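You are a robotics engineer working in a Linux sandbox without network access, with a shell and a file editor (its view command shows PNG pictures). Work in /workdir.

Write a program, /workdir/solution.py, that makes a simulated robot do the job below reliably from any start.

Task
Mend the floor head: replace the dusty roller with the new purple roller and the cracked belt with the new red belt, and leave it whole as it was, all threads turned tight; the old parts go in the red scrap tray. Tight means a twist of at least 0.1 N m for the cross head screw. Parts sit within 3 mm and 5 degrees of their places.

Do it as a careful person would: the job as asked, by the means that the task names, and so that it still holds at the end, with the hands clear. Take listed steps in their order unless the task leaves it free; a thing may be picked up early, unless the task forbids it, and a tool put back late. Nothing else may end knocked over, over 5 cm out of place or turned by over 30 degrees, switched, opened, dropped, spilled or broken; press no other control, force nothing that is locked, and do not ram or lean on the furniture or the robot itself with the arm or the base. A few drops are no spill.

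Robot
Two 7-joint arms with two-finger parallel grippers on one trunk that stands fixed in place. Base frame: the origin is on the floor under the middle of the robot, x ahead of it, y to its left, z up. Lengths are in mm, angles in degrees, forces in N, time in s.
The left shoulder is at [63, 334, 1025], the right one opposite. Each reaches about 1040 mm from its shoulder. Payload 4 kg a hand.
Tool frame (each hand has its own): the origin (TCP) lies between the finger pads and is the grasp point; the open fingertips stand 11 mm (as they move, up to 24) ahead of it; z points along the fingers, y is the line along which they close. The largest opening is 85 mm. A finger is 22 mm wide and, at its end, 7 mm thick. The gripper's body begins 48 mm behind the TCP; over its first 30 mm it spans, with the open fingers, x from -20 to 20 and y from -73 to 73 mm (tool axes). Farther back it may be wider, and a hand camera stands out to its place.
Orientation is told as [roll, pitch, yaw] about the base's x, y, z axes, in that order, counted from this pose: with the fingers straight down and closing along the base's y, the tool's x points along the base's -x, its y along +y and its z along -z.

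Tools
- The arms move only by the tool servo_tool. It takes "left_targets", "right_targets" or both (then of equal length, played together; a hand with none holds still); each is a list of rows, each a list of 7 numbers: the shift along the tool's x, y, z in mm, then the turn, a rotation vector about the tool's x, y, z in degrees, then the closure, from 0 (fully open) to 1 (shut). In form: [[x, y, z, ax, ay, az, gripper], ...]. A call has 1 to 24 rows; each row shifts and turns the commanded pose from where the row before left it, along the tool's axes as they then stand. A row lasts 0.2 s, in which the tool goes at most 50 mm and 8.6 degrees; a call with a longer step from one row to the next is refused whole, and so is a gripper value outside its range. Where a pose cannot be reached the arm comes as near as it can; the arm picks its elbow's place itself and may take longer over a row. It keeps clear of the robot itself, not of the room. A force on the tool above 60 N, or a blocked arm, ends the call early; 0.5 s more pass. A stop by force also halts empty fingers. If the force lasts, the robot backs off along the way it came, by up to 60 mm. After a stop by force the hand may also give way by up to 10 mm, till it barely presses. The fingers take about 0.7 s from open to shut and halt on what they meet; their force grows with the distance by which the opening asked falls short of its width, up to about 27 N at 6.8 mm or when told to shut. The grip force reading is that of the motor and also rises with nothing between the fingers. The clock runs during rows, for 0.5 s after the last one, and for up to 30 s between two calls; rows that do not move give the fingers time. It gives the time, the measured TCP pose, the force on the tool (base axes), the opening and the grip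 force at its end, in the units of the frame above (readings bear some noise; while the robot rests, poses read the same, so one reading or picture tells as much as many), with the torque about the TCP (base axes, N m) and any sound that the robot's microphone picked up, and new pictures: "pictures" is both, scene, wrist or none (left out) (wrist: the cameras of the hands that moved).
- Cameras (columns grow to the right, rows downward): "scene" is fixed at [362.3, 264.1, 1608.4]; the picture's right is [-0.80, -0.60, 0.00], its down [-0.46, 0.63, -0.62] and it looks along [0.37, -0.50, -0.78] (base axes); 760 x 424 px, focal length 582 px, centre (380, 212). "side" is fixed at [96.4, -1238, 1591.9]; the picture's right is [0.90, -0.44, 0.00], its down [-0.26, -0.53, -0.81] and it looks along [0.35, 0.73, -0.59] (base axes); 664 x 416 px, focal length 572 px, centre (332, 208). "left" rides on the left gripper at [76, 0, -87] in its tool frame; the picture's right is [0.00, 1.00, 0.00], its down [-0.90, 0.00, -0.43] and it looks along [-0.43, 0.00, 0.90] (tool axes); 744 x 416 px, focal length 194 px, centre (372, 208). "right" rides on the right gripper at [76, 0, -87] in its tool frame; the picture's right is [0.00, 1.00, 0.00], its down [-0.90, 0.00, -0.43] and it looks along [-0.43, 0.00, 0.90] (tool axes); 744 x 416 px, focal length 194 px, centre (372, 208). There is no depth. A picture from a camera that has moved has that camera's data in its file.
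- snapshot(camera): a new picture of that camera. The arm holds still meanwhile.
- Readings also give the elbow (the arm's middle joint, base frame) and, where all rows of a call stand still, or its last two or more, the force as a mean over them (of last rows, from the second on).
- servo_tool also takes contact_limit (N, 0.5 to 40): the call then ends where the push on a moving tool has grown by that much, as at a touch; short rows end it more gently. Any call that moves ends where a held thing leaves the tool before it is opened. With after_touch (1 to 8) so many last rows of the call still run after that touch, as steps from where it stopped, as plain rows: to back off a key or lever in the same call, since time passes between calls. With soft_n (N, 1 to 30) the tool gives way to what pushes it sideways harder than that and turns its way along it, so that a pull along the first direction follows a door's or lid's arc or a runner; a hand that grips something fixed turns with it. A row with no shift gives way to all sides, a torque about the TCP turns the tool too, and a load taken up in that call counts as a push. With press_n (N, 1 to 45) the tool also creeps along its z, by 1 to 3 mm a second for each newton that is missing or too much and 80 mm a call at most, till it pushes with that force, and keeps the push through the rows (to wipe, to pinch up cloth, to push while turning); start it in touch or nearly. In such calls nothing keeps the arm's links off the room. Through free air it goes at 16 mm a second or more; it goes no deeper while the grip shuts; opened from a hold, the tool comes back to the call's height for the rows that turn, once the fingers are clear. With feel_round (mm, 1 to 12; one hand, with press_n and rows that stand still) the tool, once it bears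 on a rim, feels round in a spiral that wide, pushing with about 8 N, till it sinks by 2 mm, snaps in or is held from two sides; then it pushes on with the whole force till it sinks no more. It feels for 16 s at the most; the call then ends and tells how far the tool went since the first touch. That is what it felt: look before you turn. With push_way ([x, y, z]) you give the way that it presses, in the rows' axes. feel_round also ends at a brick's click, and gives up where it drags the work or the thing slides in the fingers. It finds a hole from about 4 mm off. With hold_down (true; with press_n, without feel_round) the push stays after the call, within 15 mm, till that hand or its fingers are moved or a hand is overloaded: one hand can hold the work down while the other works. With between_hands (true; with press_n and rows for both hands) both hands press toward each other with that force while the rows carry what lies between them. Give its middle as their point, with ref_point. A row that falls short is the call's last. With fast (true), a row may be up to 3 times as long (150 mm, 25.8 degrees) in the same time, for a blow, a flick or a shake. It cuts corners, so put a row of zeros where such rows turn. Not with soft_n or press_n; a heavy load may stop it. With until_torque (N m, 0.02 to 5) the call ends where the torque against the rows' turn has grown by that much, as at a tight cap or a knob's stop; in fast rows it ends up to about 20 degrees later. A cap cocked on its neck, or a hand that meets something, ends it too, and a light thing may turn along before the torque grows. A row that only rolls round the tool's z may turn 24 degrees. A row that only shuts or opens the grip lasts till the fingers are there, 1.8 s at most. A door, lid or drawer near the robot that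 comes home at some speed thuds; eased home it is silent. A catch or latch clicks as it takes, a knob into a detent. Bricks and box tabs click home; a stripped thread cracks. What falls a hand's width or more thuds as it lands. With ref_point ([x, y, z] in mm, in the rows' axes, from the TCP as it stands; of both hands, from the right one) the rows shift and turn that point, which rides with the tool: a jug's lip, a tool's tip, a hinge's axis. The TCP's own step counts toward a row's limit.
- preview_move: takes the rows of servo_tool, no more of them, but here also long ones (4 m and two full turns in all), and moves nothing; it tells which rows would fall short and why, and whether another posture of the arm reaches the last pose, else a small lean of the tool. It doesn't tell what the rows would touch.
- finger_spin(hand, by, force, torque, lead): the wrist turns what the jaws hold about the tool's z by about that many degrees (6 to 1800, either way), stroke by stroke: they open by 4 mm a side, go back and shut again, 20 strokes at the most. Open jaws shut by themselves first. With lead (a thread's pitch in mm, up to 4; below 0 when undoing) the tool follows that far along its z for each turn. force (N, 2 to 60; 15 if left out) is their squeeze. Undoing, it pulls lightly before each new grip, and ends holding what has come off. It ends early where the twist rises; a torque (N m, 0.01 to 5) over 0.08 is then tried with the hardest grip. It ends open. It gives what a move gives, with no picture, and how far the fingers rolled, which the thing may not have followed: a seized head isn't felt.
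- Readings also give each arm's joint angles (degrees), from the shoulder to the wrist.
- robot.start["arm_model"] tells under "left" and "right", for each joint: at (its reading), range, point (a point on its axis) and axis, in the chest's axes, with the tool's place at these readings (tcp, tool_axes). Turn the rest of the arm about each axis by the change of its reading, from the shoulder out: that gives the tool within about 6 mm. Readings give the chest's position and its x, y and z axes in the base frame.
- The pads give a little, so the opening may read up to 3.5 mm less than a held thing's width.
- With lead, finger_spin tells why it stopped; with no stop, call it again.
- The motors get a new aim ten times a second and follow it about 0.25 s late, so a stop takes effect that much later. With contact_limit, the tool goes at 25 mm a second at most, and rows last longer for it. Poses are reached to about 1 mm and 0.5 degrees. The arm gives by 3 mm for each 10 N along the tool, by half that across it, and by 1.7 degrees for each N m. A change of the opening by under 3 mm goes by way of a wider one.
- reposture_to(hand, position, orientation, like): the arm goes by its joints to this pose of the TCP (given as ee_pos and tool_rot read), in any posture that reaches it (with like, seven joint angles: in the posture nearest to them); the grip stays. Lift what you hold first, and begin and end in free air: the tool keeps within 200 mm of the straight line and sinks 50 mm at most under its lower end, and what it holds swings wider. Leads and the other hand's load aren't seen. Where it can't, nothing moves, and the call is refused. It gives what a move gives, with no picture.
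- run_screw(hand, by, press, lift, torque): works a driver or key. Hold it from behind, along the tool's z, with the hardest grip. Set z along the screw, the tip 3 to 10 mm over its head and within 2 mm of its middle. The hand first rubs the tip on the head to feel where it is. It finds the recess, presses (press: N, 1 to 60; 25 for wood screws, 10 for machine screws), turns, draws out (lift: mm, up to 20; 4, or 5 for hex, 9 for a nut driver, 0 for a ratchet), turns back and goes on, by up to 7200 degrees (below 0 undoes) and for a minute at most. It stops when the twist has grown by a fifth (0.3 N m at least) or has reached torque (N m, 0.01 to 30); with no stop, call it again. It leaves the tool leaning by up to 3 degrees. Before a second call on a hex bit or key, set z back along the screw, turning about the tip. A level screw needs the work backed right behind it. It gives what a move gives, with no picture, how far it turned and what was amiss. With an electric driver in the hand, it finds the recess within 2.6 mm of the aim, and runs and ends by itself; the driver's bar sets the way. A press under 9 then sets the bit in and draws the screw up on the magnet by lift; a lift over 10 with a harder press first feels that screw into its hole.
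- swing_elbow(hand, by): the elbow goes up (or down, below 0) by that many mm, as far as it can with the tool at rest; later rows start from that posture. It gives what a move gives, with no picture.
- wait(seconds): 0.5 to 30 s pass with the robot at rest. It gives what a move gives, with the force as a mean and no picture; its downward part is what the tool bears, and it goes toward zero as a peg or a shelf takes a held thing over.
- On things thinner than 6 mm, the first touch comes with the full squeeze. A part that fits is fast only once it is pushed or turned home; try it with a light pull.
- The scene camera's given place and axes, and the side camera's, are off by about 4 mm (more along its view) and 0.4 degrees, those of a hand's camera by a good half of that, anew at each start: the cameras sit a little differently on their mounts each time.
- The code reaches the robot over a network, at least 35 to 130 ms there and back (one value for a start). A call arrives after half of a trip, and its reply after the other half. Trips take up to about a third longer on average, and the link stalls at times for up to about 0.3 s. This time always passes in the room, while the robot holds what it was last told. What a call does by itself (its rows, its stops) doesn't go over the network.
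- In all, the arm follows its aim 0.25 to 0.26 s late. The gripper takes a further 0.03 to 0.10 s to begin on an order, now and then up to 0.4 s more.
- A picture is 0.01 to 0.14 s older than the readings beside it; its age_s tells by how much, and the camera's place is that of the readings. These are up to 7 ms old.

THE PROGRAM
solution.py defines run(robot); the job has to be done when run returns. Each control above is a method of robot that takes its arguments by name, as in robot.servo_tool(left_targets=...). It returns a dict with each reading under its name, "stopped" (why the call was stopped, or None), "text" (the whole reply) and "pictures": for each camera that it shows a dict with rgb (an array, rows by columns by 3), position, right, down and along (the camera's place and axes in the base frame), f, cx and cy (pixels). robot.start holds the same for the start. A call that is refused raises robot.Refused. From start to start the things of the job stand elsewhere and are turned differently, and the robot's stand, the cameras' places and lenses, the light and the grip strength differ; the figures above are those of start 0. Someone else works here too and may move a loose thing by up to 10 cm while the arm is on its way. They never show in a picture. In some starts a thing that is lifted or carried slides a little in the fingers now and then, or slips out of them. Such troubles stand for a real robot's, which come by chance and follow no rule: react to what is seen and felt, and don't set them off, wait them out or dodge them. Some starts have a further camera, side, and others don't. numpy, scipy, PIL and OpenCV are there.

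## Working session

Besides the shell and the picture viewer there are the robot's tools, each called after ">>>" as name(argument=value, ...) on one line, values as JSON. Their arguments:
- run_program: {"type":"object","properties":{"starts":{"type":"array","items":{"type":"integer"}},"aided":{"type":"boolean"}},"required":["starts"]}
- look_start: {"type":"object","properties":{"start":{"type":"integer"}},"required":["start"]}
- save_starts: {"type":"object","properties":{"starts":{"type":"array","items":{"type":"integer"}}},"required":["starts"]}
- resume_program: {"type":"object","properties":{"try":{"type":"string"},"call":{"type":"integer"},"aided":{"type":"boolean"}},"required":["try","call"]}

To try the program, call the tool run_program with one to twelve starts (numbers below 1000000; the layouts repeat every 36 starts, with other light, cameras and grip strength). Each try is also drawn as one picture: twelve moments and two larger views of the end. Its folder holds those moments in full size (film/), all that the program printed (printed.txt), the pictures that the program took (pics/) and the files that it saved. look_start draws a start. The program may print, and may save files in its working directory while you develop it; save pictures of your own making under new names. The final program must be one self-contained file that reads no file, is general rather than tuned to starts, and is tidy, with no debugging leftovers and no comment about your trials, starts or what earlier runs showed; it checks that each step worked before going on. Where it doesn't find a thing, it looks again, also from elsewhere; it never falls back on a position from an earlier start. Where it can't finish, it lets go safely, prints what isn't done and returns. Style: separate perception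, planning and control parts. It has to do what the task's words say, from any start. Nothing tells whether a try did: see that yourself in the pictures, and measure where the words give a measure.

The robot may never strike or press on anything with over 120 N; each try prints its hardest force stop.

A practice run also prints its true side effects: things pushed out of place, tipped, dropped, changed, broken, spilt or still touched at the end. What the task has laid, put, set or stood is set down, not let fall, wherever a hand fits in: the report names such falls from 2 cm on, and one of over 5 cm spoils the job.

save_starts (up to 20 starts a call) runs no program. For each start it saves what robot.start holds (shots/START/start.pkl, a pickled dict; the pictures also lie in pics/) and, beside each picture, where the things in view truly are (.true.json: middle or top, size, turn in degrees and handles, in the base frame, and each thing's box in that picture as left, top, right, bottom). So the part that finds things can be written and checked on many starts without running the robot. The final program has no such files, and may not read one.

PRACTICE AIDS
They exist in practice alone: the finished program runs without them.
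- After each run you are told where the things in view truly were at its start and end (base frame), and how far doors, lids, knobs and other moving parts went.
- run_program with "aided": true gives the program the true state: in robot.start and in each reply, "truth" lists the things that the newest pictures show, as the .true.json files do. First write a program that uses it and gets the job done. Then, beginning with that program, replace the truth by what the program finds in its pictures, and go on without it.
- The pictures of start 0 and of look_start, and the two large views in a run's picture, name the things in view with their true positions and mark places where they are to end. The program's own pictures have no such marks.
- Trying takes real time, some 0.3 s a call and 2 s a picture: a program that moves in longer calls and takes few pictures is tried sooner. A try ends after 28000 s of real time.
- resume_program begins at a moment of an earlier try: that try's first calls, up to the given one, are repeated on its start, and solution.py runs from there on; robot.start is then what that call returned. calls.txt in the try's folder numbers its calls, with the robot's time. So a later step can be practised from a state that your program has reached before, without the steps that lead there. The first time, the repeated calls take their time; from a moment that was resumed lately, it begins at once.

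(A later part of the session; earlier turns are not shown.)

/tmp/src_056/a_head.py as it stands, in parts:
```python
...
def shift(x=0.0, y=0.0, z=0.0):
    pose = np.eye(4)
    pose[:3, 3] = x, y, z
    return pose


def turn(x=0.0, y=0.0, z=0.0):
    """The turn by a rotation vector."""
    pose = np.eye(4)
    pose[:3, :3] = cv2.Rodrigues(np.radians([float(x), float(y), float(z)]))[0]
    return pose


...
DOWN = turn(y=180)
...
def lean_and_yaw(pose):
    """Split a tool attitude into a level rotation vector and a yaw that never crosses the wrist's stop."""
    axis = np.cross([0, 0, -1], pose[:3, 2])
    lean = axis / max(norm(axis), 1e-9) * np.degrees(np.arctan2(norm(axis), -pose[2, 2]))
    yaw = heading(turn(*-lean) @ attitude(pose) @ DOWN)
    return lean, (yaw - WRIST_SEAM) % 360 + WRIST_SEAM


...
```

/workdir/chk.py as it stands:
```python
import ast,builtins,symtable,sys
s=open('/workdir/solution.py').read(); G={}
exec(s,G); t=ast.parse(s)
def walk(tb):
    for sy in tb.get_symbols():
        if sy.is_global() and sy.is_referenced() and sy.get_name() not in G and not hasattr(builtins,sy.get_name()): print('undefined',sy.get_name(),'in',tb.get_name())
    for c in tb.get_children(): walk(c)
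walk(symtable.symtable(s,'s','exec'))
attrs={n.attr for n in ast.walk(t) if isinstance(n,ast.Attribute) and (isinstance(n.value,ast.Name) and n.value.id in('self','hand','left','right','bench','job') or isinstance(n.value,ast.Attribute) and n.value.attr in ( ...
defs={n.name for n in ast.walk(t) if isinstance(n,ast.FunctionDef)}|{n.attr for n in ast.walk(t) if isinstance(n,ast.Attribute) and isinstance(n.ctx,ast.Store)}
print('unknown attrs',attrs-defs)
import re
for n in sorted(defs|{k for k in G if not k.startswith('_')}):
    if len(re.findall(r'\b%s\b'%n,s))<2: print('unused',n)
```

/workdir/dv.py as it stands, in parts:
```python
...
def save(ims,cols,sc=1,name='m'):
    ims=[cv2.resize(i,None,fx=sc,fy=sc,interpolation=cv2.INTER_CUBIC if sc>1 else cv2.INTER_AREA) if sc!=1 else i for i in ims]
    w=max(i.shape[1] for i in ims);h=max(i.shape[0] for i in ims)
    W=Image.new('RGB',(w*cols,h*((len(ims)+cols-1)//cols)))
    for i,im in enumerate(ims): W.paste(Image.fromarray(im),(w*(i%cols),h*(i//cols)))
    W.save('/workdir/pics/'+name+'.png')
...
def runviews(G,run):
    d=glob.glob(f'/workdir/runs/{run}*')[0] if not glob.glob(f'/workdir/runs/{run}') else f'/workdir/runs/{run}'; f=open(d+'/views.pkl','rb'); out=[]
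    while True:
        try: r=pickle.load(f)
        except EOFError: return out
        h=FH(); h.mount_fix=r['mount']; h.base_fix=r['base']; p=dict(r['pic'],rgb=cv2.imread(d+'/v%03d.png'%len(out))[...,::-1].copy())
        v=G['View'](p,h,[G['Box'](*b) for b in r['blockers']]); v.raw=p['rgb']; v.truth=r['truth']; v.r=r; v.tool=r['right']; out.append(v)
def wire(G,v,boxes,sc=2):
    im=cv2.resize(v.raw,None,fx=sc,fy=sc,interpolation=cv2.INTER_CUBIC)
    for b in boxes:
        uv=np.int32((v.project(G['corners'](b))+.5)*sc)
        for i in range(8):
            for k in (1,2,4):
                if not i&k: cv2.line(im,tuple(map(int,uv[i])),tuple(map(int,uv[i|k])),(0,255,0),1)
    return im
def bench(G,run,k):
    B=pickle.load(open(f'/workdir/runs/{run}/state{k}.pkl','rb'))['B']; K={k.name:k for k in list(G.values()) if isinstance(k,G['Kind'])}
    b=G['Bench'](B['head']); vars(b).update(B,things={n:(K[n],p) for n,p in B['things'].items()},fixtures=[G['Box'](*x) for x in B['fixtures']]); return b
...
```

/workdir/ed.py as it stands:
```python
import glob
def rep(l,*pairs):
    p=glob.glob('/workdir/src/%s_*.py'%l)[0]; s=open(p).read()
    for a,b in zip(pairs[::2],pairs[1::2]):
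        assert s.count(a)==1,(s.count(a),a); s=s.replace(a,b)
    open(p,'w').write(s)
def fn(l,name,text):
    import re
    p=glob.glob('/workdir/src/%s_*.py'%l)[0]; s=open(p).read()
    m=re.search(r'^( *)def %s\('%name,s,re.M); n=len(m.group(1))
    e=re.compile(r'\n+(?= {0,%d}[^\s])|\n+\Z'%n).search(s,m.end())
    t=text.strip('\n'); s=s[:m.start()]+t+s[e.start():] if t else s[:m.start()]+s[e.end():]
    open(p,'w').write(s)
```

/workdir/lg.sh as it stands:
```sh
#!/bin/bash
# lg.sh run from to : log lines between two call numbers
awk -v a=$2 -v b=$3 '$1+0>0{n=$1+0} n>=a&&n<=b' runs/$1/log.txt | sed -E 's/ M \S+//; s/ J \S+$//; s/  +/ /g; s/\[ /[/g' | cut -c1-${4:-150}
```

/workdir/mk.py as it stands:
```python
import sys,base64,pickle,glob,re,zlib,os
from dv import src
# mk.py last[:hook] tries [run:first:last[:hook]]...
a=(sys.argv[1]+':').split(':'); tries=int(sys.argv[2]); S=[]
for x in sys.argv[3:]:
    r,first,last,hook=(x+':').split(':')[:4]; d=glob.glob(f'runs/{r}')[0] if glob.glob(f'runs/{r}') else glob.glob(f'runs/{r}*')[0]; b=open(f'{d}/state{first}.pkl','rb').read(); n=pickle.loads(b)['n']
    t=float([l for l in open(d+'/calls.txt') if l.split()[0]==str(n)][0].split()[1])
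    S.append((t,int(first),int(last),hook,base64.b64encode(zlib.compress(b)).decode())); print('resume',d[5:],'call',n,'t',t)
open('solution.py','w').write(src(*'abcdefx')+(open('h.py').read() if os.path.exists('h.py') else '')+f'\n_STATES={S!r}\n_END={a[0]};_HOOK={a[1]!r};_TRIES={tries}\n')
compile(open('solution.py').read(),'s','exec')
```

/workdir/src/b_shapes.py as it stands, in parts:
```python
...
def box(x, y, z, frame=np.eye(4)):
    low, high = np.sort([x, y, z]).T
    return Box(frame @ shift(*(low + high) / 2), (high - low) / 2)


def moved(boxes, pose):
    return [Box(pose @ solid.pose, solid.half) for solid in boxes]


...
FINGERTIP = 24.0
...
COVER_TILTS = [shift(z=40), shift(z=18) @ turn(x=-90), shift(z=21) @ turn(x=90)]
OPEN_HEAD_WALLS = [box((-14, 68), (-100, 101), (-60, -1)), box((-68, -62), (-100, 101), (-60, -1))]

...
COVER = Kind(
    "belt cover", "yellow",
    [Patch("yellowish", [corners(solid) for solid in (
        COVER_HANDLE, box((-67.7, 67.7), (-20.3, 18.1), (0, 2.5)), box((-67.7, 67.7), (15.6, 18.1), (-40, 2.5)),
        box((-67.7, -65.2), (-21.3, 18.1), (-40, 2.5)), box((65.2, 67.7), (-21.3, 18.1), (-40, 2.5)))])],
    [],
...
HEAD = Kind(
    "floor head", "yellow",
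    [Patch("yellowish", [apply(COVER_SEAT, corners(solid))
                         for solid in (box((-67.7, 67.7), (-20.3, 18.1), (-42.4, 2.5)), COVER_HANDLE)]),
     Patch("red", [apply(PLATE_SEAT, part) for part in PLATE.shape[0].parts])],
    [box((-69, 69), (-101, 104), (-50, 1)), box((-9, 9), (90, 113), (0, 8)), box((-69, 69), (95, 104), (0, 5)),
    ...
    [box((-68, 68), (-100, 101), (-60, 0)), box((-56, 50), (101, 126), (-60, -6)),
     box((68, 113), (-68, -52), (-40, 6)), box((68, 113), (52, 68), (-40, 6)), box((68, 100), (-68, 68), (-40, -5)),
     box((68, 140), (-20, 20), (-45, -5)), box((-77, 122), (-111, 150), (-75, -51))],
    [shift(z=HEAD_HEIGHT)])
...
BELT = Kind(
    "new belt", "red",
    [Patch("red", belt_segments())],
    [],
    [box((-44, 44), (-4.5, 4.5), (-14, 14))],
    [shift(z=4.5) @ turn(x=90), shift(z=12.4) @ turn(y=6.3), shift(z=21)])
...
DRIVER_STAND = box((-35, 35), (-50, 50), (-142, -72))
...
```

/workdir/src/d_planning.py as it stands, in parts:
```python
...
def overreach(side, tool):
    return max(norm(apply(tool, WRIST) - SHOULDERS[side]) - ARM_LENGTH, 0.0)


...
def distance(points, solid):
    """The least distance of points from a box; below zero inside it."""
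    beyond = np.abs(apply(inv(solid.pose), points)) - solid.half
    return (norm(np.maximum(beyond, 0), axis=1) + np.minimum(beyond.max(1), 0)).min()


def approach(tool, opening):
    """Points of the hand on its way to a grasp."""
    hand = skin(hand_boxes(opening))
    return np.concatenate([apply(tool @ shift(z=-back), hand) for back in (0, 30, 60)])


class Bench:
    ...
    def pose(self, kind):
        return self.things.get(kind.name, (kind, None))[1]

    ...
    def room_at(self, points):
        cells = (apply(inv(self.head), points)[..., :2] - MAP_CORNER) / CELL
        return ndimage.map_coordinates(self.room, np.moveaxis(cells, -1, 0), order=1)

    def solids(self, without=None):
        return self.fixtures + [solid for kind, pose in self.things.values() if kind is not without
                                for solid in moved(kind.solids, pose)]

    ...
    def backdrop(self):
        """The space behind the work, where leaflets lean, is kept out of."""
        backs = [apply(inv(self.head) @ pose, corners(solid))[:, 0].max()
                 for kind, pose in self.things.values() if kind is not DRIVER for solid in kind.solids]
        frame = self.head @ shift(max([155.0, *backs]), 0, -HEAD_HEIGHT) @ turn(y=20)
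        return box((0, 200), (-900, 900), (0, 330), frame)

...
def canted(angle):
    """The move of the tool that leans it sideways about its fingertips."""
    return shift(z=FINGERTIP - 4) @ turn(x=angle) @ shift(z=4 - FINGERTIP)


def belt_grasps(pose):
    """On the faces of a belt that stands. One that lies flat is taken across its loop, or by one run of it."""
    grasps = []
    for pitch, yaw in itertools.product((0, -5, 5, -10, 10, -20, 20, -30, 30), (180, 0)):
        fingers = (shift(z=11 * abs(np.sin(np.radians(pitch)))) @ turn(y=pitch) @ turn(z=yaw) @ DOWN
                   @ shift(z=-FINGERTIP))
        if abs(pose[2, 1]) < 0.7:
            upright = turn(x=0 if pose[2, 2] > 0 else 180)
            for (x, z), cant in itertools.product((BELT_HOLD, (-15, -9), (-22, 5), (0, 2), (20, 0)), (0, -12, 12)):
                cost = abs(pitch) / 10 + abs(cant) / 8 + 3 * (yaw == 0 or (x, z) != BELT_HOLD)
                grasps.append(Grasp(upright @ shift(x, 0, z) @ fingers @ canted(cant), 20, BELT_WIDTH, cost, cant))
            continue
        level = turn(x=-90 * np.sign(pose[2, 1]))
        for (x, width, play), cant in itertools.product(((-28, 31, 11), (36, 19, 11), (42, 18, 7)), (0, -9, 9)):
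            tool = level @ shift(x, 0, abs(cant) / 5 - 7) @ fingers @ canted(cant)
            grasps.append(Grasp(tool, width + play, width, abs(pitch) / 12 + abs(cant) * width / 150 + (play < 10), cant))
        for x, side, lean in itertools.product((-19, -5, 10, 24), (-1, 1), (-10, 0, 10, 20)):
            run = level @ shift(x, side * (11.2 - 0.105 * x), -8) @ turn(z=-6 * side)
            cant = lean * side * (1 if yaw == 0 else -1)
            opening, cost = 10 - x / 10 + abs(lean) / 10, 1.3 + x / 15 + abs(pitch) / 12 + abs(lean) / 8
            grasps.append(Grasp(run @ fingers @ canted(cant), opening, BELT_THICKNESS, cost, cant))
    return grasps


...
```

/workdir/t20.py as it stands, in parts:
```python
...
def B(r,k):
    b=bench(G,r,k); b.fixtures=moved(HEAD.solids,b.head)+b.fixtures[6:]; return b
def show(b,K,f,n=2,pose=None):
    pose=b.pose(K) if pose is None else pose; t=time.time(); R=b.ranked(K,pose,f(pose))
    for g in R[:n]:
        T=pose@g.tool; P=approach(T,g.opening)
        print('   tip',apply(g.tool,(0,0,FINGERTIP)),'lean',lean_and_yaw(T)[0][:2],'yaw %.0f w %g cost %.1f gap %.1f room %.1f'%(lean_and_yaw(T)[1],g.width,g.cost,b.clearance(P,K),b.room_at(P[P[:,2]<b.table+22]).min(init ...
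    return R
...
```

```bash
cd /workdir && python - <<'E'
from ed import *
rep('b',"""     box((68, 113), (-68, -52), (-40, 6)), box((68, 113), (52, 68), (-40, 6)), box((68, 100), (-68, 68), (-40, -5)),
     box((68, 140), (-20, 20), (-45, -5)), box((-77, 122), (-111, 150), (-75, -51))],""",
"""     box((68, 98), (-53, 53), (-40, -5)), box((68, 140), (-20, 20), (-45, -5)), box((-77, 122), (-111, 150), (-75, -51)),
     *WHEELS],""","""OPEN_HEAD_WALLS = ""","""WHEELS = [box((-22, 22), (-7, 7), (-9, 9), shift(90, y, -16) @ turn(y=angle)) for y in (-60, 60) for angle in (0, 45, 90, 135)]
OPEN_HEAD_WALLS = """)
E
python - <<'E'
from t20 import *
b=B('056_start52',1); show(b,BELT,belt_grasps,4)
V=runviews(G,'056_start52'); H=V[-1].r['head']
ims=[wire(G,V[i],moved(WHEELS[:4],H),3) for i in (-1,-4)]
save([ims[0][400:750,650:1200],ims[1][450:800,950:1500]],2)
E
```

```text
   tip [ -5.  -7. -12.] lean [  1. -11.] yaw 70 w 3.1 cost 2.6 gap -5.3 room -4.4 212 2.0s
   tip [ -5.  -7. -12.] lean [  1. -11.] yaw 250 w 3.1 cost 2.6 gap -5.3 room -4.4 212 2.0s
   tip [ 10.  -6. -11.] lean [  6. -13.] yaw 250 w 3.1 cost 4.1 gap -4.8 room -6.2 212 2.0s
   tip [ 10.  -4. -11.] lean [ 15. -16.] yaw 249 w 3.1 cost 4.9 gap -4.6 room -5.4 212 2.0s
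```

View /workdir/pics/m.png

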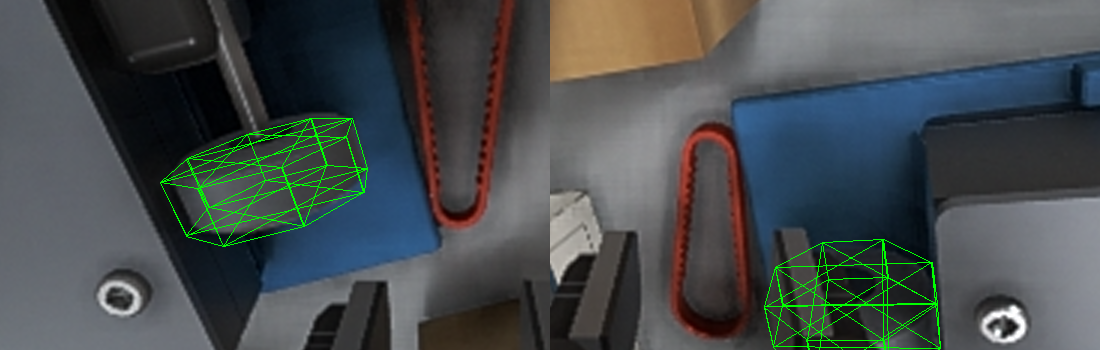

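```bash
cd /workdir && python - <<'E'
from t20 import *
b=B('056_start52',1); pose=b.pose(BELT); S=b.solids(BELT)+[b.backdrop()]; res=[]
N=['hous','mot','axle','neck','base']+['wh']*8+[k[:6] for k,(K,p) in b.things.items() if K is not BELT for s in K.solids]+['back']
level = turn(x=-90 * np.sign(pose[2, 1]))
for pitch,yaw,x,side,cant in itertools.product(range(-20,21,5),(0,180),(17,24,28),(-1,1),range(-15,16,5)):
    fingers = (shift(z=11 * abs(np.sin(np.radians(pitch)))) @ turn(y=pitch) @ turn(z=yaw) @ DOWN@ shift(z=-FINGERTIP))
    tool = pose@level @ shift(x, side * (11.2 - 0.105 * x), -8) @ turn(z=-6 * side) @ fingers @ canted(cant)
    if overreach('right',tool)>12: continue
    P=approach(tool,8.6); d=[distance(P,s) for s in S]
    res.append((round(min(d),1),pitch,round(lean_and_yaw(tool)[1]),x,side,cant,round(overreach('right',tool)),np.sort(d)[:3],[N[i] for i in np.argsort(d)[:3]],round(b.room_at(P[P[:,2]<b.table+22]).min())))
res.sort(key=lambda r:-r[0])
for r in res[:6]: print(*r)
print(lean_and_yaw(pose@level@DOWN))
E
```

```text
-2.9 10 250 28 1 -10 0 [-3. -1. -1.] ['wh', 'wh', 'wh'] -9
-3.0 10 250 24 1 -5 0 [-3. -2. -1.] ['wh', 'screwd', 'wh'] -5
-3.3 10 250 17 1 -5 1 [-3. -2. -1.] ['wh', 'wh', 'back'] -2
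-3.7 5 251 28 1 -5 5 [-4. -3. -1.] ['wh', 'wh', 'wh'] -6
-4.1 0 251 17 1 -10 0 [-4. -3. -3.] ['wh', 'wh', 'wh'] -5
-4.1 0 71 17 1 10 0 [-4. -3. -3.] ['wh', 'wh', 'wh'] -5
(array([-0., -0., -0.]), np.float64(256.77382094389213))
```

```bash
cd /workdir && python - <<'E'
from ed import *
rep('d',"(-1, 1), (-10, 0, 10, 20))","(-1, 1), (-10, -5, 0, 10, 20))")
E
cat > h.py <<'E'

def fresh(job,S):
    for h in (job.left,job.right): h.aim=h.pose; h.closure=1-min(h.width,85)/85
    job.bench.fixtures=moved(HEAD.solids,job.bench.head)+moved([DRIVER_STAND],job.driver_home)
    return S
def fcover(job,S):
    fresh(job,S); job.bench.fallen.add(COVER.name); return S
E
python mk.py 2 7 056_start56:4:14:fcover; python chk.py | grep -v "in top"
```

```text
resume 056_start56 call 119 t 232.9
unknown attrs set()
```

>>> run_program(starts=[52], aided=true)

```text
start 52: the program ran to its end; ended at 339 s after 145 calls; force stops 0; side effects: none; picture: runs/057_start52/film.png
truly, at the start (base frame, mm): purple roller middle [552.0, -248.0, 743.0], turned -90.0 degrees; red belt middle [827.0, -327.0, 724.0], turned 52.0 degrees; yellow belt cover middle [685.0, -146.0, 767.0], turned -90.0 degrees; grey sole plate middle [685.0, -263.0, 786.0], turned -90.0 degrees; cross head screw middle [693.0, -188.0, 781.0], turned -90.0 degrees; cross head screw middle [741.0, -205.0, 781.0], turned -90.0 degrees; dusty roller middle [647.0, -253.0, 760.0], turned -90.0 degrees; scrap top [658.0, -570.0, 724.0], turned -90.0 degrees; red scrap tray middle [658.0, -570.0, 732.0], turned -90.0 degrees; yellow bristle strip middle [610.0, -725.0, 785.0], turned -90.0 degrees; electric cross screwdriver middle [829.0, -460.0, 879.0], turned -90.0 degrees; green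 bristle strip middle [660.0, -725.0, 785.0], turned -90.0 degrees; way bar (green end pushed in: it drives in; red: o middle [834.0, -460.0, 828.0], slid to -5.0 (shut -5.0, open 5.0)
truly, at the end (base frame, mm): purple roller middle [552.0, -248.0, 743.0], turned -90.0 degrees; red belt middle [827.0, -327.0, 724.0], turned 50.0 degrees; yellow belt cover middle [685.0, -146.0, 767.0], turned -90.0 degrees; grey sole plate middle [685.0, -263.0, 786.0], turned -90.0 degrees; cross head screw middle [693.0, -188.0, 781.0], turned -90.0 degrees; cross head screw middle [693.0, -354.0, 781.0], turned -90.0 degrees; cross head screw middle [741.0, -205.0, 781.0], turned -90.0 degrees; cross head screw middle [741.0, -340.0, 781.0], turned -90.0 degrees; dusty roller middle [647.0, -253.0, 760.0], turned -90.0 degrees; scrap top [658.0, -570.0, 724.0], turned -90.0 degrees; electric cross screwdriver shaft middle [828.0, -460.0, 775.0], turned to 0.0 degrees (shut 0.0, open 360.0); way bar (green end pushed in: it drives in; red: o middle [834.0, -460.0, 828.0], slid to -5.0 (shut -5.0, open 5.0); electric cross screwdriver middle [829.0, -460.0, 879.0], turned -90.0 degrees; leaflet middle [929.0, -140.0, 868.0], turned -90.0 degrees; red scrap tray middle [658.0, -570.0, 732.0], turned -90.0 degrees; blue mailer right inner wall middle [560.0, 381.0, 721.0], turned to 0.0 degrees (shut 90.0, open 0.0)
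truly, parts that move: way bar (green end pushed in: it drives in; red: o slides from -5 (shut) to 5 (open) mm: -5 at the start, -5 to -5 on the way, -5 at the end; blue mailer right front ear turns from 90 (shut) to 0 (open) degrees: -0 at the start, -0 to -0 on the way, -0 at the end; blue mailer right wall top turns from 90 (shut) to 0 (open) degrees: 0 at the start, 0 to 0 on the way, 0 at the end; blue mailer right inner wall turns from 90 (shut) to 0 (open) degrees: 0 at the start, 0 to 0 on the way, 0 at the end; blue mailer right outer wall turns from 90 (shut) to 0 (open) degrees: -0 at the start, -0 to -0 on the way, -0 at the end; blue mailer front wall turns from 90 (shut) to 0 (open) degrees: 0 at the start, 0 to 0 on the way, 0 at the end; blue mailer right back ear turns from 90 (shut) to 0 (open) degrees: 0 at the start, 0 to 0 on the way, 0 at the end; electric cross screwdriver shaft turns from 0 (shut) to 360 (open) degrees: 0 at the start, 0 to 0 on the way, 0 at the end
FAILED ['1:thing is in the way of the new', '1:thing is in the way of the new']
```

>>> resume_program(try="056_start56", call=146, aided=true)

```text
start 56: the program ran to its end; ended at 454 s after 89 calls; force stops 0; side effects: fh cover is still touched; picture: runs/058_start56/film.png
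truly, at the start (base frame, mm): purple roller middle [604.0, -30.0, 738.0], turned -28.0 degrees; red belt middle [539.0, -486.0, 724.0], turned 148.0 degrees; yellow belt cover middle [685.0, -146.0, 767.0], turned -90.0 degrees; grey sole plate middle [685.0, -263.0, 786.0], turned -90.0 degrees; dusty roller middle [647.0, -253.0, 760.0], turned -90.0 degrees; scrap top [658.0, -570.0, 724.0], turned -90.0 degrees; electric cross screwdriver middle [829.0, -460.0, 879.0], turned -90.0 degrees; red scrap tray middle [658.0, -570.0, 732.0], turned -90.0 degrees; address label middle [713.0, 250.0, 795.0], turned -90.0 degrees; yellow bristle strip middle [610.0, -725.0, 785.0], turned -90.0 degrees; way bar (green end pushed in: it drives in; red: o middle [834.0, -460.0, 828.0], slid to -5.0 (shut -5.0, open 5.0); green bristle strip middle [660.0, -725.0, 785.0], turned -90.0 degrees; label feeder middle [761.0, 250.0, 757.0], turned -90.0 degrees; green bristle strip middle [710.0, -725.0, 785.0], turned -90.0 degrees
truly, at the end (base frame, mm): purple roller middle [642.0, 37.0, 738.0], turned -20.0 degrees; red belt middle [539.0, -486.0, 724.0], turned 148.0 degrees; yellow belt cover middle [580.0, 90.0, 798.0], turned -75.0 degrees; grey sole plate middle [751.0, -282.0, 792.0], turned -90.0 degrees; dusty roller middle [647.0, -253.0, 760.0], turned -90.0 degrees; cracked belt middle [676.0, -149.0, 760.0], turned -90.0 degrees; scrap top [658.0, -570.0, 724.0], turned -90.0 degrees; address label middle [713.0, 250.0, 795.0], turned -90.0 degrees; label feeder middle [761.0, 250.0, 757.0], turned -90.0 degrees; blue mailer right front ear middle [477.0, 461.0, 721.0], turned to -0.0 degrees (shut 90.0, open 0.0); blue mailer right inner wall middle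 [560.0, 381.0, 721.0], turned to 0.0 degrees (shut 90.0, open 0.0); blue mailer right wall top middle [560.0, 415.0, 721.0], turned to 0.0 degrees (shut 90.0, open 0.0); blue mailer right outer wall middle [560.0, 450.0, 721.0], turned to -0.0 degrees (shut 90.0, open 0.0); blue mailer front wall middle [475.0, 580.0, 721.0], turned to 0.0 degrees (shut 90.0, open 0.0); blue mailer middle [560.0, 580.0, 721.0], turned -90.0 degrees; blue mailer right back ear middle [644.0, 461.0, 721.0], turned to 0.0 degrees (shut 90.0, open 0.0)
truly, parts that move: way bar (green end pushed in: it drives in; red: o slides from -5 (shut) to 5 (open) mm: -5 at the start, -5 to -5 on the way, -5 at the end; blue mailer right front ear turns from 90 (shut) to 0 (open) degrees: -0 at the start, -0 to -0 on the way, -0 at the end; blue mailer right wall top turns from 90 (shut) to 0 (open) degrees: 0 at the start, 0 to 0 on the way, 0 at the end; blue mailer right inner wall turns from 90 (shut) to 0 (open) degrees: 0 at the start, 0 to 0 on the way, 0 at the end; blue mailer right outer wall turns from 90 (shut) to 0 (open) degrees: -0 at the start, -0 to -0 on the way, -0 at the end; blue mailer front wall turns from 90 (shut) to 0 (open) degrees: 0 at the start, 0 to 0 on the way, 0 at the end; blue mailer right back ear turns from 90 (shut) to 0 (open) degrees: 0 at the start, 0 to 0 on the way, 0 at the end; electric cross screwdriver shaft turns from 0 (shut) to 360 (open) degrees: 11490.7 at the start, 11490.7 to 11490.7 on the way, 11490.7 at the end
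FAILED ['4:e is no clear place under the ', '4:e is no clear place under the ']
```

```bash
cd /workdir && ./lg.sh 057_start52 30 150 110 | grep -E "touch|missed|slipped"; echo; ./lg.sh 058_start56 0 999 125 | grep -E "SPOT|touch|SETB" | head -22
```

```text
41 r 7 c 830.4,-330.5,768.3 -9.7,-11,72.1 F 1,-0.3,0.8 w 10.8 row 2: touch
57 r 7 c 831.1,-332.5,767.8 -10.5,-11.3,72.4 F 0,-0.6,-0.5 w 10.6 row 3: touch
74 r 7 c 836.3,-324,764 6.3,21.8,-106.2 F 1.8,1.1,0.3 w 11.8 row 4: touch
92 r 7 c 831.3,-334.9,764.8 10.7,12.8,-106.7 F 1.9,-1.9,0.4 w 10.4 row 3: touch
110 r 7 c 821.9,-358.2,750.6 11.6,12.5,-106.9 F -0.1,-0.5,0.8 w 8.4 row 6: touch
127 r 7 c 828.7,-333,765.6 -10.7,3.1,71.3 F 2.2,0.5,1.7 w 8.3 row 3: touch
144 r 7 c 836.3,-326.1,764 6.8,22.3,-105.7 F 3.6,-1.6,1.4 w 11.6 row 5: touch

SPOT belt cover [689.6 -108.5 750.6] [54.7 0.1 0.1] | T [690, -97, 746] 90.0 124
SETBACK the fingers missed the belt cover
SPOT belt cover [689.6 -97.6 746.1] [-124.3 -0.2 -0.1] | T [690, -97, 746] 90.0 124
SETBACK the belt cover slipped out of the fingers
SPOT belt cover [690.3 -109.7 745.9] [-1. 163.7 -72.6] | T [690, -99, 746] 91.0 135
183 r 19 c 520.8,57.9,804.2 0.2,30.1,-74.7 F 0.2,-0.3,1.6 w 2.4 row 3: touch
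SETBACK there is no clear place under the belt cover
189 r 19 c 520.4,56,804.1 0.2,30.1,-74.7 F 0.1,0.1,0.9 w 2.4 row 4: touch
SETBACK there is no clear place under the belt cover
195 r 19 c 520.9,57.1,803.8 0.2,30.1,-74.7 F 0.6,-0.3,1.1 w 2.4 row 4: touch
SETBACK there is no clear place under the belt cover
201 r 19 c 519.8,57,803.7 0.2,30.1,-74.7 F 1.1,0,0.3 w 2.4 row 3: touch
SETBACK there is no clear place under the belt cover
207 r 19 c 520.1,56.8,803.6 0.2,30.1,-74.7 F -1,0.3,0.3 w 2.4 row 4: touch
SETBACK there is no clear place under the belt cover
```

```bash
cd /workdir && ls && wc src/* && cat mk.py h.py
```

```text
chk.py
dv.py
ed.py
h.py
ik.py
last.sh
lg.sh
lib0.py
mk.py
mont.py
pics
rect.py
runs
scr.py
shots
sm.sh
solution.py
src
start0
t1.py
t10.py
t11.py
t12.py
t13.py
t14.py
t15.py
t2.py
t20.py
t3.py
t4.py
t5.py
t6.py
t7.py
t8.py
t9.py
truth_tab.py
x.py
   90   355  2743 src/a_head.py
  148   887  6882 src/b_shapes.py
  346  2388 18269 src/c_perception.py
  308  2039 15688 src/d_planning.py
  176   817  7295 src/e_control.py
  788  3765 36845 src/f_job.py
   83   372  5455 src/x_dev.py
 1939 10623 93177 total
import sys,base64,pickle,glob,re,zlib,os
from dv import src
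# mk.py last[:hook] tries [run:first:last[:hook]]...
a=(sys.argv[1]+':').split(':'); tries=int(sys.argv[2]); S=[]
for x in sys.argv[3:]:
    r,first,last,hook=(x+':').split(':')[:4]; d=glob.glob(f'runs/{r}')[0] if glob.glob(f'runs/{r}') else glob.glob(f'runs/{r}*')[0]; b=open(f'{d}/state{first}.pkl','rb').read(); n=pickle.loads(b)['n']
    t=float([l for l in open(d+'/calls.txt') if l.split()[0]==str(n)][0].split()[1])
    S.append((t,int(first),int(last),hook,base64.b64encode(zlib.compress(b)).decode())); print('resume',d[5:],'call',n,'t',t)
open('solution.py','w').write(src(*'abcdefx')+(open('h.py').read() if os.path.exists('h.py') else '')+f'\n_STATES={S!r}\n_END={a[0]};_HOOK={a[1]!r};_TRIES={tries}\n')
compile(open('solution.py').read(),'s','exec')

def fresh(job,S):
    for h in (job.left,job.right): h.aim=h.pose; h.closure=1-min(h.width,85)/85
    job.bench.fixtures=moved(HEAD.solids,job.bench.head)+moved([DRIVER_STAND],job.driver_home)
    return S
def fcover(job,S):
    fresh(job,S); job.bench.fallen.add(COVER.name); return S
```

```bash
cd /workdir && cat src/a_head.py src/b_shapes.py
```

```text
"""Mend the floor head: swap its roller and belt, close it and turn its screws tight.

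Parts of this file: geometry, shapes of the things, perception, planning, control, the job.
Lengths are in mm, angles in degrees, forces in N. Poses are 4 x 4 matrices in the base frame.
"""
import itertools
from collections import namedtuple
from contextlib import suppress

import cv2
import numpy as np
from numpy.linalg import inv, norm
from scipy import ndimage
from scipy.spatial import cKDTree
from scipy.spatial.transform import Rotation


# ======================================================================================
# Geometry
# ======================================================================================

def shift(x=0.0, y=0.0, z=0.0):
    pose = np.eye(4)
    pose[:3, 3] = x, y, z
    return pose


def turn(x=0.0, y=0.0, z=0.0):
    """The turn by a rotation vector."""
    pose = np.eye(4)
    pose[:3, :3] = cv2.Rodrigues(np.radians([float(x), float(y), float(z)]))[0]
    return pose


def nudge(six):
    return shift(*six[:3]) @ turn(*six[3:])


def place(pose):
    return pose[:3, 3].copy()


def attitude(pose):
    return shift(*-place(pose)) @ pose


def rotvec(pose):
    return Rotation.from_matrix(pose[:3, :3]).as_rotvec(degrees=True)


def heading(pose, axis=0):
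    return np.degrees(np.arctan2(pose[1, axis], pose[0, axis]))


def apply(pose, points):
    return np.asarray(points, float) @ pose[:3, :3].T + pose[:3, 3]


def apart(a, b):
    """The distance and the angle between two poses."""
    return norm(place(a) - place(b)), norm(rotvec(inv(a) @ b))


DOWN = turn(y=180)
WRIST_SEAM = -25.0


def lean_and_yaw(pose):
    """Split a tool attitude into a level rotation vector and a yaw that never crosses the wrist's stop."""
    axis = np.cross([0, 0, -1], pose[:3, 2])
    lean = axis / max(norm(axis), 1e-9) * np.degrees(np.arctan2(norm(axis), -pose[2, 2]))
    yaw = heading(turn(*-lean) @ attitude(pose) @ DOWN)
    return lean, (yaw - WRIST_SEAM) % 360 + WRIST_SEAM


def between(a, b, share):
    """The tool pose at a share of the way from a to b."""
    (lean_a, yaw_a), (lean_b, yaw_b) = lean_and_yaw(a), lean_and_yaw(b)
    return (shift(*(place(a) + share * (place(b) - place(a)))) @ turn(*(lean_a + share * (lean_b - lean_a)))
            @ turn(z=yaw_a + share * (yaw_b - yaw_a)) @ DOWN)


def steps(a, b, length, angle):
    """Tool poses from a (left out) to b, no more than a length and an angle apart."""
    (lean_a, yaw_a), (lean_b, yaw_b) = lean_and_yaw(a), lean_and_yaw(b)
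    swing = norm(lean_b - lean_a) + abs(yaw_b - yaw_a)
    count = max(1, int(np.ceil(max(apart(a, b)[0] / length, swing / angle))))
    return [between(a, b, (i + 1) / count) for i in range(count)]


# ======================================================================================
# Shapes of the things, each in its own frame
# ======================================================================================

Box = namedtuple("Box", "pose half")
Patch = namedtuple("Patch", "colour parts")
# colour gives a thing away, shape is its coloured patches, screens are its parts that may hide them,
# solids stand for it in clearance checks and rests are the poses in which it can lie on a level.
Kind = namedtuple("Kind", "name colour shape screens solids rests")


def box(x, y, z, frame=np.eye(4)):
    low, high = np.sort([x, y, z]).T
    return Box(frame @ shift(*(low + high) / 2), (high - low) / 2)


def moved(boxes, pose):
    return [Box(pose @ solid.pose, solid.half) for solid in boxes]


def corners(solid):
    return apply(solid.pose, np.array(list(itertools.product((-1, 1), repeat=3))) * solid.half)


def rounded(half_x, half_y, radius, z):
    """The corners of an upright prism with rounded edges."""
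    angles = np.radians(np.arange(7.5, 360, 15))
    ring = np.c_[np.cos(angles), np.sin(angles)]
    ring = np.sign(ring) * [half_x - radius, half_y - radius] + radius * ring
    return np.array([[*point, height] for height in z for point in ring])


FULL_OPENING = 85.0
FINGERTIP = 24.0
CAMERA_ON_HAND = np.array([76.0, 0.0, -87.0])


def hand_boxes(opening):
    """The hand in its tool frame; the fingers come first."""
    half, back = opening / 2, 13 * (opening / FULL_OPENING) ** 3
    knuckle = np.array([half + 20, -16 - back])
    link = np.array([62, -65]) - knuckle
    boxes = []
    for side in (turn(), turn(z=180)):
        boxes += [box((-11, 11), (half, half + 7), (18 - back, FINGERTIP - back), side),
                  box((-11, 11), (half, half + 13), (-12 - back, 18 - back), side),
                  box((-19, 19), (half, half + 23), (-50, -12 - back), side),
                  box((-15, 15), (0, norm(link)), (-22, 4),
                      side @ shift(0, *knuckle) @ turn(x=np.degrees(np.arctan2(link[1], link[0]))))]
    return boxes + [box((-18, 18), (-45, 45), (-90, -54)), box((-37, 37), (-45, 45), (-90, -65)),
                    box((-45, 45), (-45, 45), (-330, -90)),
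                    box((-62, -40), (-18, 18), (-120, -85)), box((45, 100), (-25, 25), (-125, -85)),
                    box((35, 80), (-45, 45), (-175, -125))]


def belt_segments():
    """The belt round its two pulleys: the small one is at +x, and y runs along their axes."""
    sections = []
    for middle, radius, angles in ((-28.3, 15.7, np.linspace(84, 276, 9)), (35.3, 9.0, np.linspace(-84, 84, 6))):
        sections += [[[middle + r * np.cos(angle), y, r * np.sin(angle)]
                      for r in (radius - BELT_THICKNESS, radius) for y in (-BELT_WIDTH / 2, BELT_WIDTH / 2)]
                     for angle in np.radians(angles)]
    return [np.array(a + b) for a, b in zip(sections, sections[1:] + sections[:1])]


def bristle_tufts(row):
    """The tufts of one of the roller's three V-shaped rows: white, yellow, green."""
    along = np.arange(-78.0, 79, 6)
    angles = np.radians(58.5 + 120 * row - 1.5 * np.abs(along))
    return np.c_[15.5 * np.sin(angles), along, 15.5 * np.cos(angles)]


# The head's frame lies in the middle of the housing's top; its y points to the belt, its x to the wheels.
HEAD_HEIGHT = 60.0
PLATE_SEAT = shift(30.5, -3, 0)
PLATE_REST = shift(66, -18, 6) @ PLATE_SEAT @ turn(y=-1)
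COVER_SEAT = shift(0, 124.6, 0)
ROLLER_SEAT = shift(-38, 2.2, -20)
BELT_SEAT = shift(-9.5, 119, -20)
SCREW_HEADS = np.array([[8.0, -86, 8], [56, -72, 8], [56, 63, 8], [8, 80, 8]])
DRIVER_TIP = np.array([0.0, 0.0, -136.0])
BIT_POINT = 1.4
DRIVER_BAR = np.array([0.0, 0.0, -34.0])
ROLLER_MIDDLE = np.array([0.0, 13.0, 0.0])
ROLLER_WIDTH = 37.0
BELT_WIDTH = 9.0
BELT_THICKNESS = 3.1
COVER_HANDLE = box((-19, 19), (-4.5, 6.5), (0, 13.8))
COVER_TILTS = [shift(z=40), shift(z=18) @ turn(x=-90), shift(z=21) @ turn(x=90)]
WHEELS = [box((-22, 22), (-7, 7), (-9, 9), shift(90, y, -16) @ turn(y=angle)) for y in (-60, 60) for angle in (0, 45, 90, 135)]
OPEN_HEAD_WALLS = [box((-14, 68), (-100, 101), (-60, -1)), box((-68, -62), (-100, 101), (-60, -1))]

PLATE = Kind(
    "sole plate", "red",
    [Patch("red", [corners(box((-42.4, -39.5), (-78.4, 90.6), (5.1, 7)))])],
    [box((-8.5, 8.5), (-23.5, 23.5), (0, 17.5))],
    [box((-99, 38), (-97, 113), (-6, 9)), box((-8, 8), (-23, 23), (0, 17))],
    [shift(z=HEAD_HEIGHT)])
COVER = Kind(
    "belt cover", "yellow",
    [Patch("yellowish", [corners(solid) for solid in (
        COVER_HANDLE, box((-67.7, 67.7), (-20.3, 18.1), (0, 2.5)), box((-67.7, 67.7), (15.6, 18.1), (-40, 2.5)),
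        box((-67.7, -65.2), (-21.3, 18.1), (-40, 2.5)), box((65.2, 67.7), (-21.3, 18.1), (-40, 2.5)))])],
    [],
    [box((-68, 68), (-23, 18), (-40, 3)), COVER_HANDLE],
    [shift(z=40), shift(z=HEAD_HEIGHT)])
HEAD = Kind(
    "floor head", "yellow",
    [Patch("yellowish", [apply(COVER_SEAT, corners(solid))
                         for solid in (box((-67.7, 67.7), (-20.3, 18.1), (-42.4, 2.5)), COVER_HANDLE)]),
     Patch("red", [apply(PLATE_SEAT, part) for part in PLATE.shape[0].parts])],
    [box((-69, 69), (-101, 104), (-50, 1)), box((-9, 9), (90, 113), (0, 8)), box((-69, 69), (95, 104), (0, 5)),
     *moved(PLATE.screens, PLATE_SEAT)],
    [box((-68, 68), (-100, 101), (-60, 0)), box((-56, 50), (101, 126), (-60, -6)),
     box((68, 98), (-53, 53), (-40, -5)), box((68, 140), (-20, 20), (-45, -5)), box((-77, 122), (-111, 150), (-75, -51)),
     *WHEELS],
    [shift(z=HEAD_HEIGHT)])
ROLLER = Kind(
    "new roller", "purple",
    [Patch("purple", [apply(turn(x=90), rounded(12, 12, 12, (-84.6, 84.6)))])],
    [],
    [box((-17, 17), (-97, 123), (-17, 17))],
    [shift(z=20) @ turn(z=90)])
BELT = Kind(
    "new belt", "red",
    [Patch("red", belt_segments())],
    [],
    [box((-44, 44), (-4.5, 4.5), (-14, 14))],
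    [shift(z=4.5) @ turn(x=90), shift(z=12.4) @ turn(y=6.3), shift(z=21)])
DRIVER = Kind(
    "screwdriver", "red",
    [Patch("red", [np.vstack([rounded(20, 20.3, 5.4, (-20, 81)), rounded(17, 17.3, 2, (-23, 84))])])],
    [],
    [box((-21, 21), (-21, 21), (-48, 84)), box((-3, 3), (-3, 3), (-136, -48))],
    [shift(z=142)])
DRIVER_STAND = box((-35, 35), (-50, 50), (-142, -72))
# The old parts have no telling colour; they show as what has changed since an earlier picture.
OLD_ROLLER = ROLLER._replace(name="dusty roller", colour="changed",
                             shape=[Patch("changed", [apply(turn(x=90), rounded(14, 14, 14, (-123, 97)))])])
OLD_BELT = BELT._replace(name="cracked belt", colour="changed", shape=[Patch("changed", belt_segments())])
TRAY = Kind(
    "scrap tray", "red",
    [Patch("red", [np.vstack([rounded(127.5, 55, 8, (24,)), rounded(124.5, 52, 8, (0,))])])],
    [],
    [box((-128, 128), (-55, 55), (0, 24))],
    [shift()])
```

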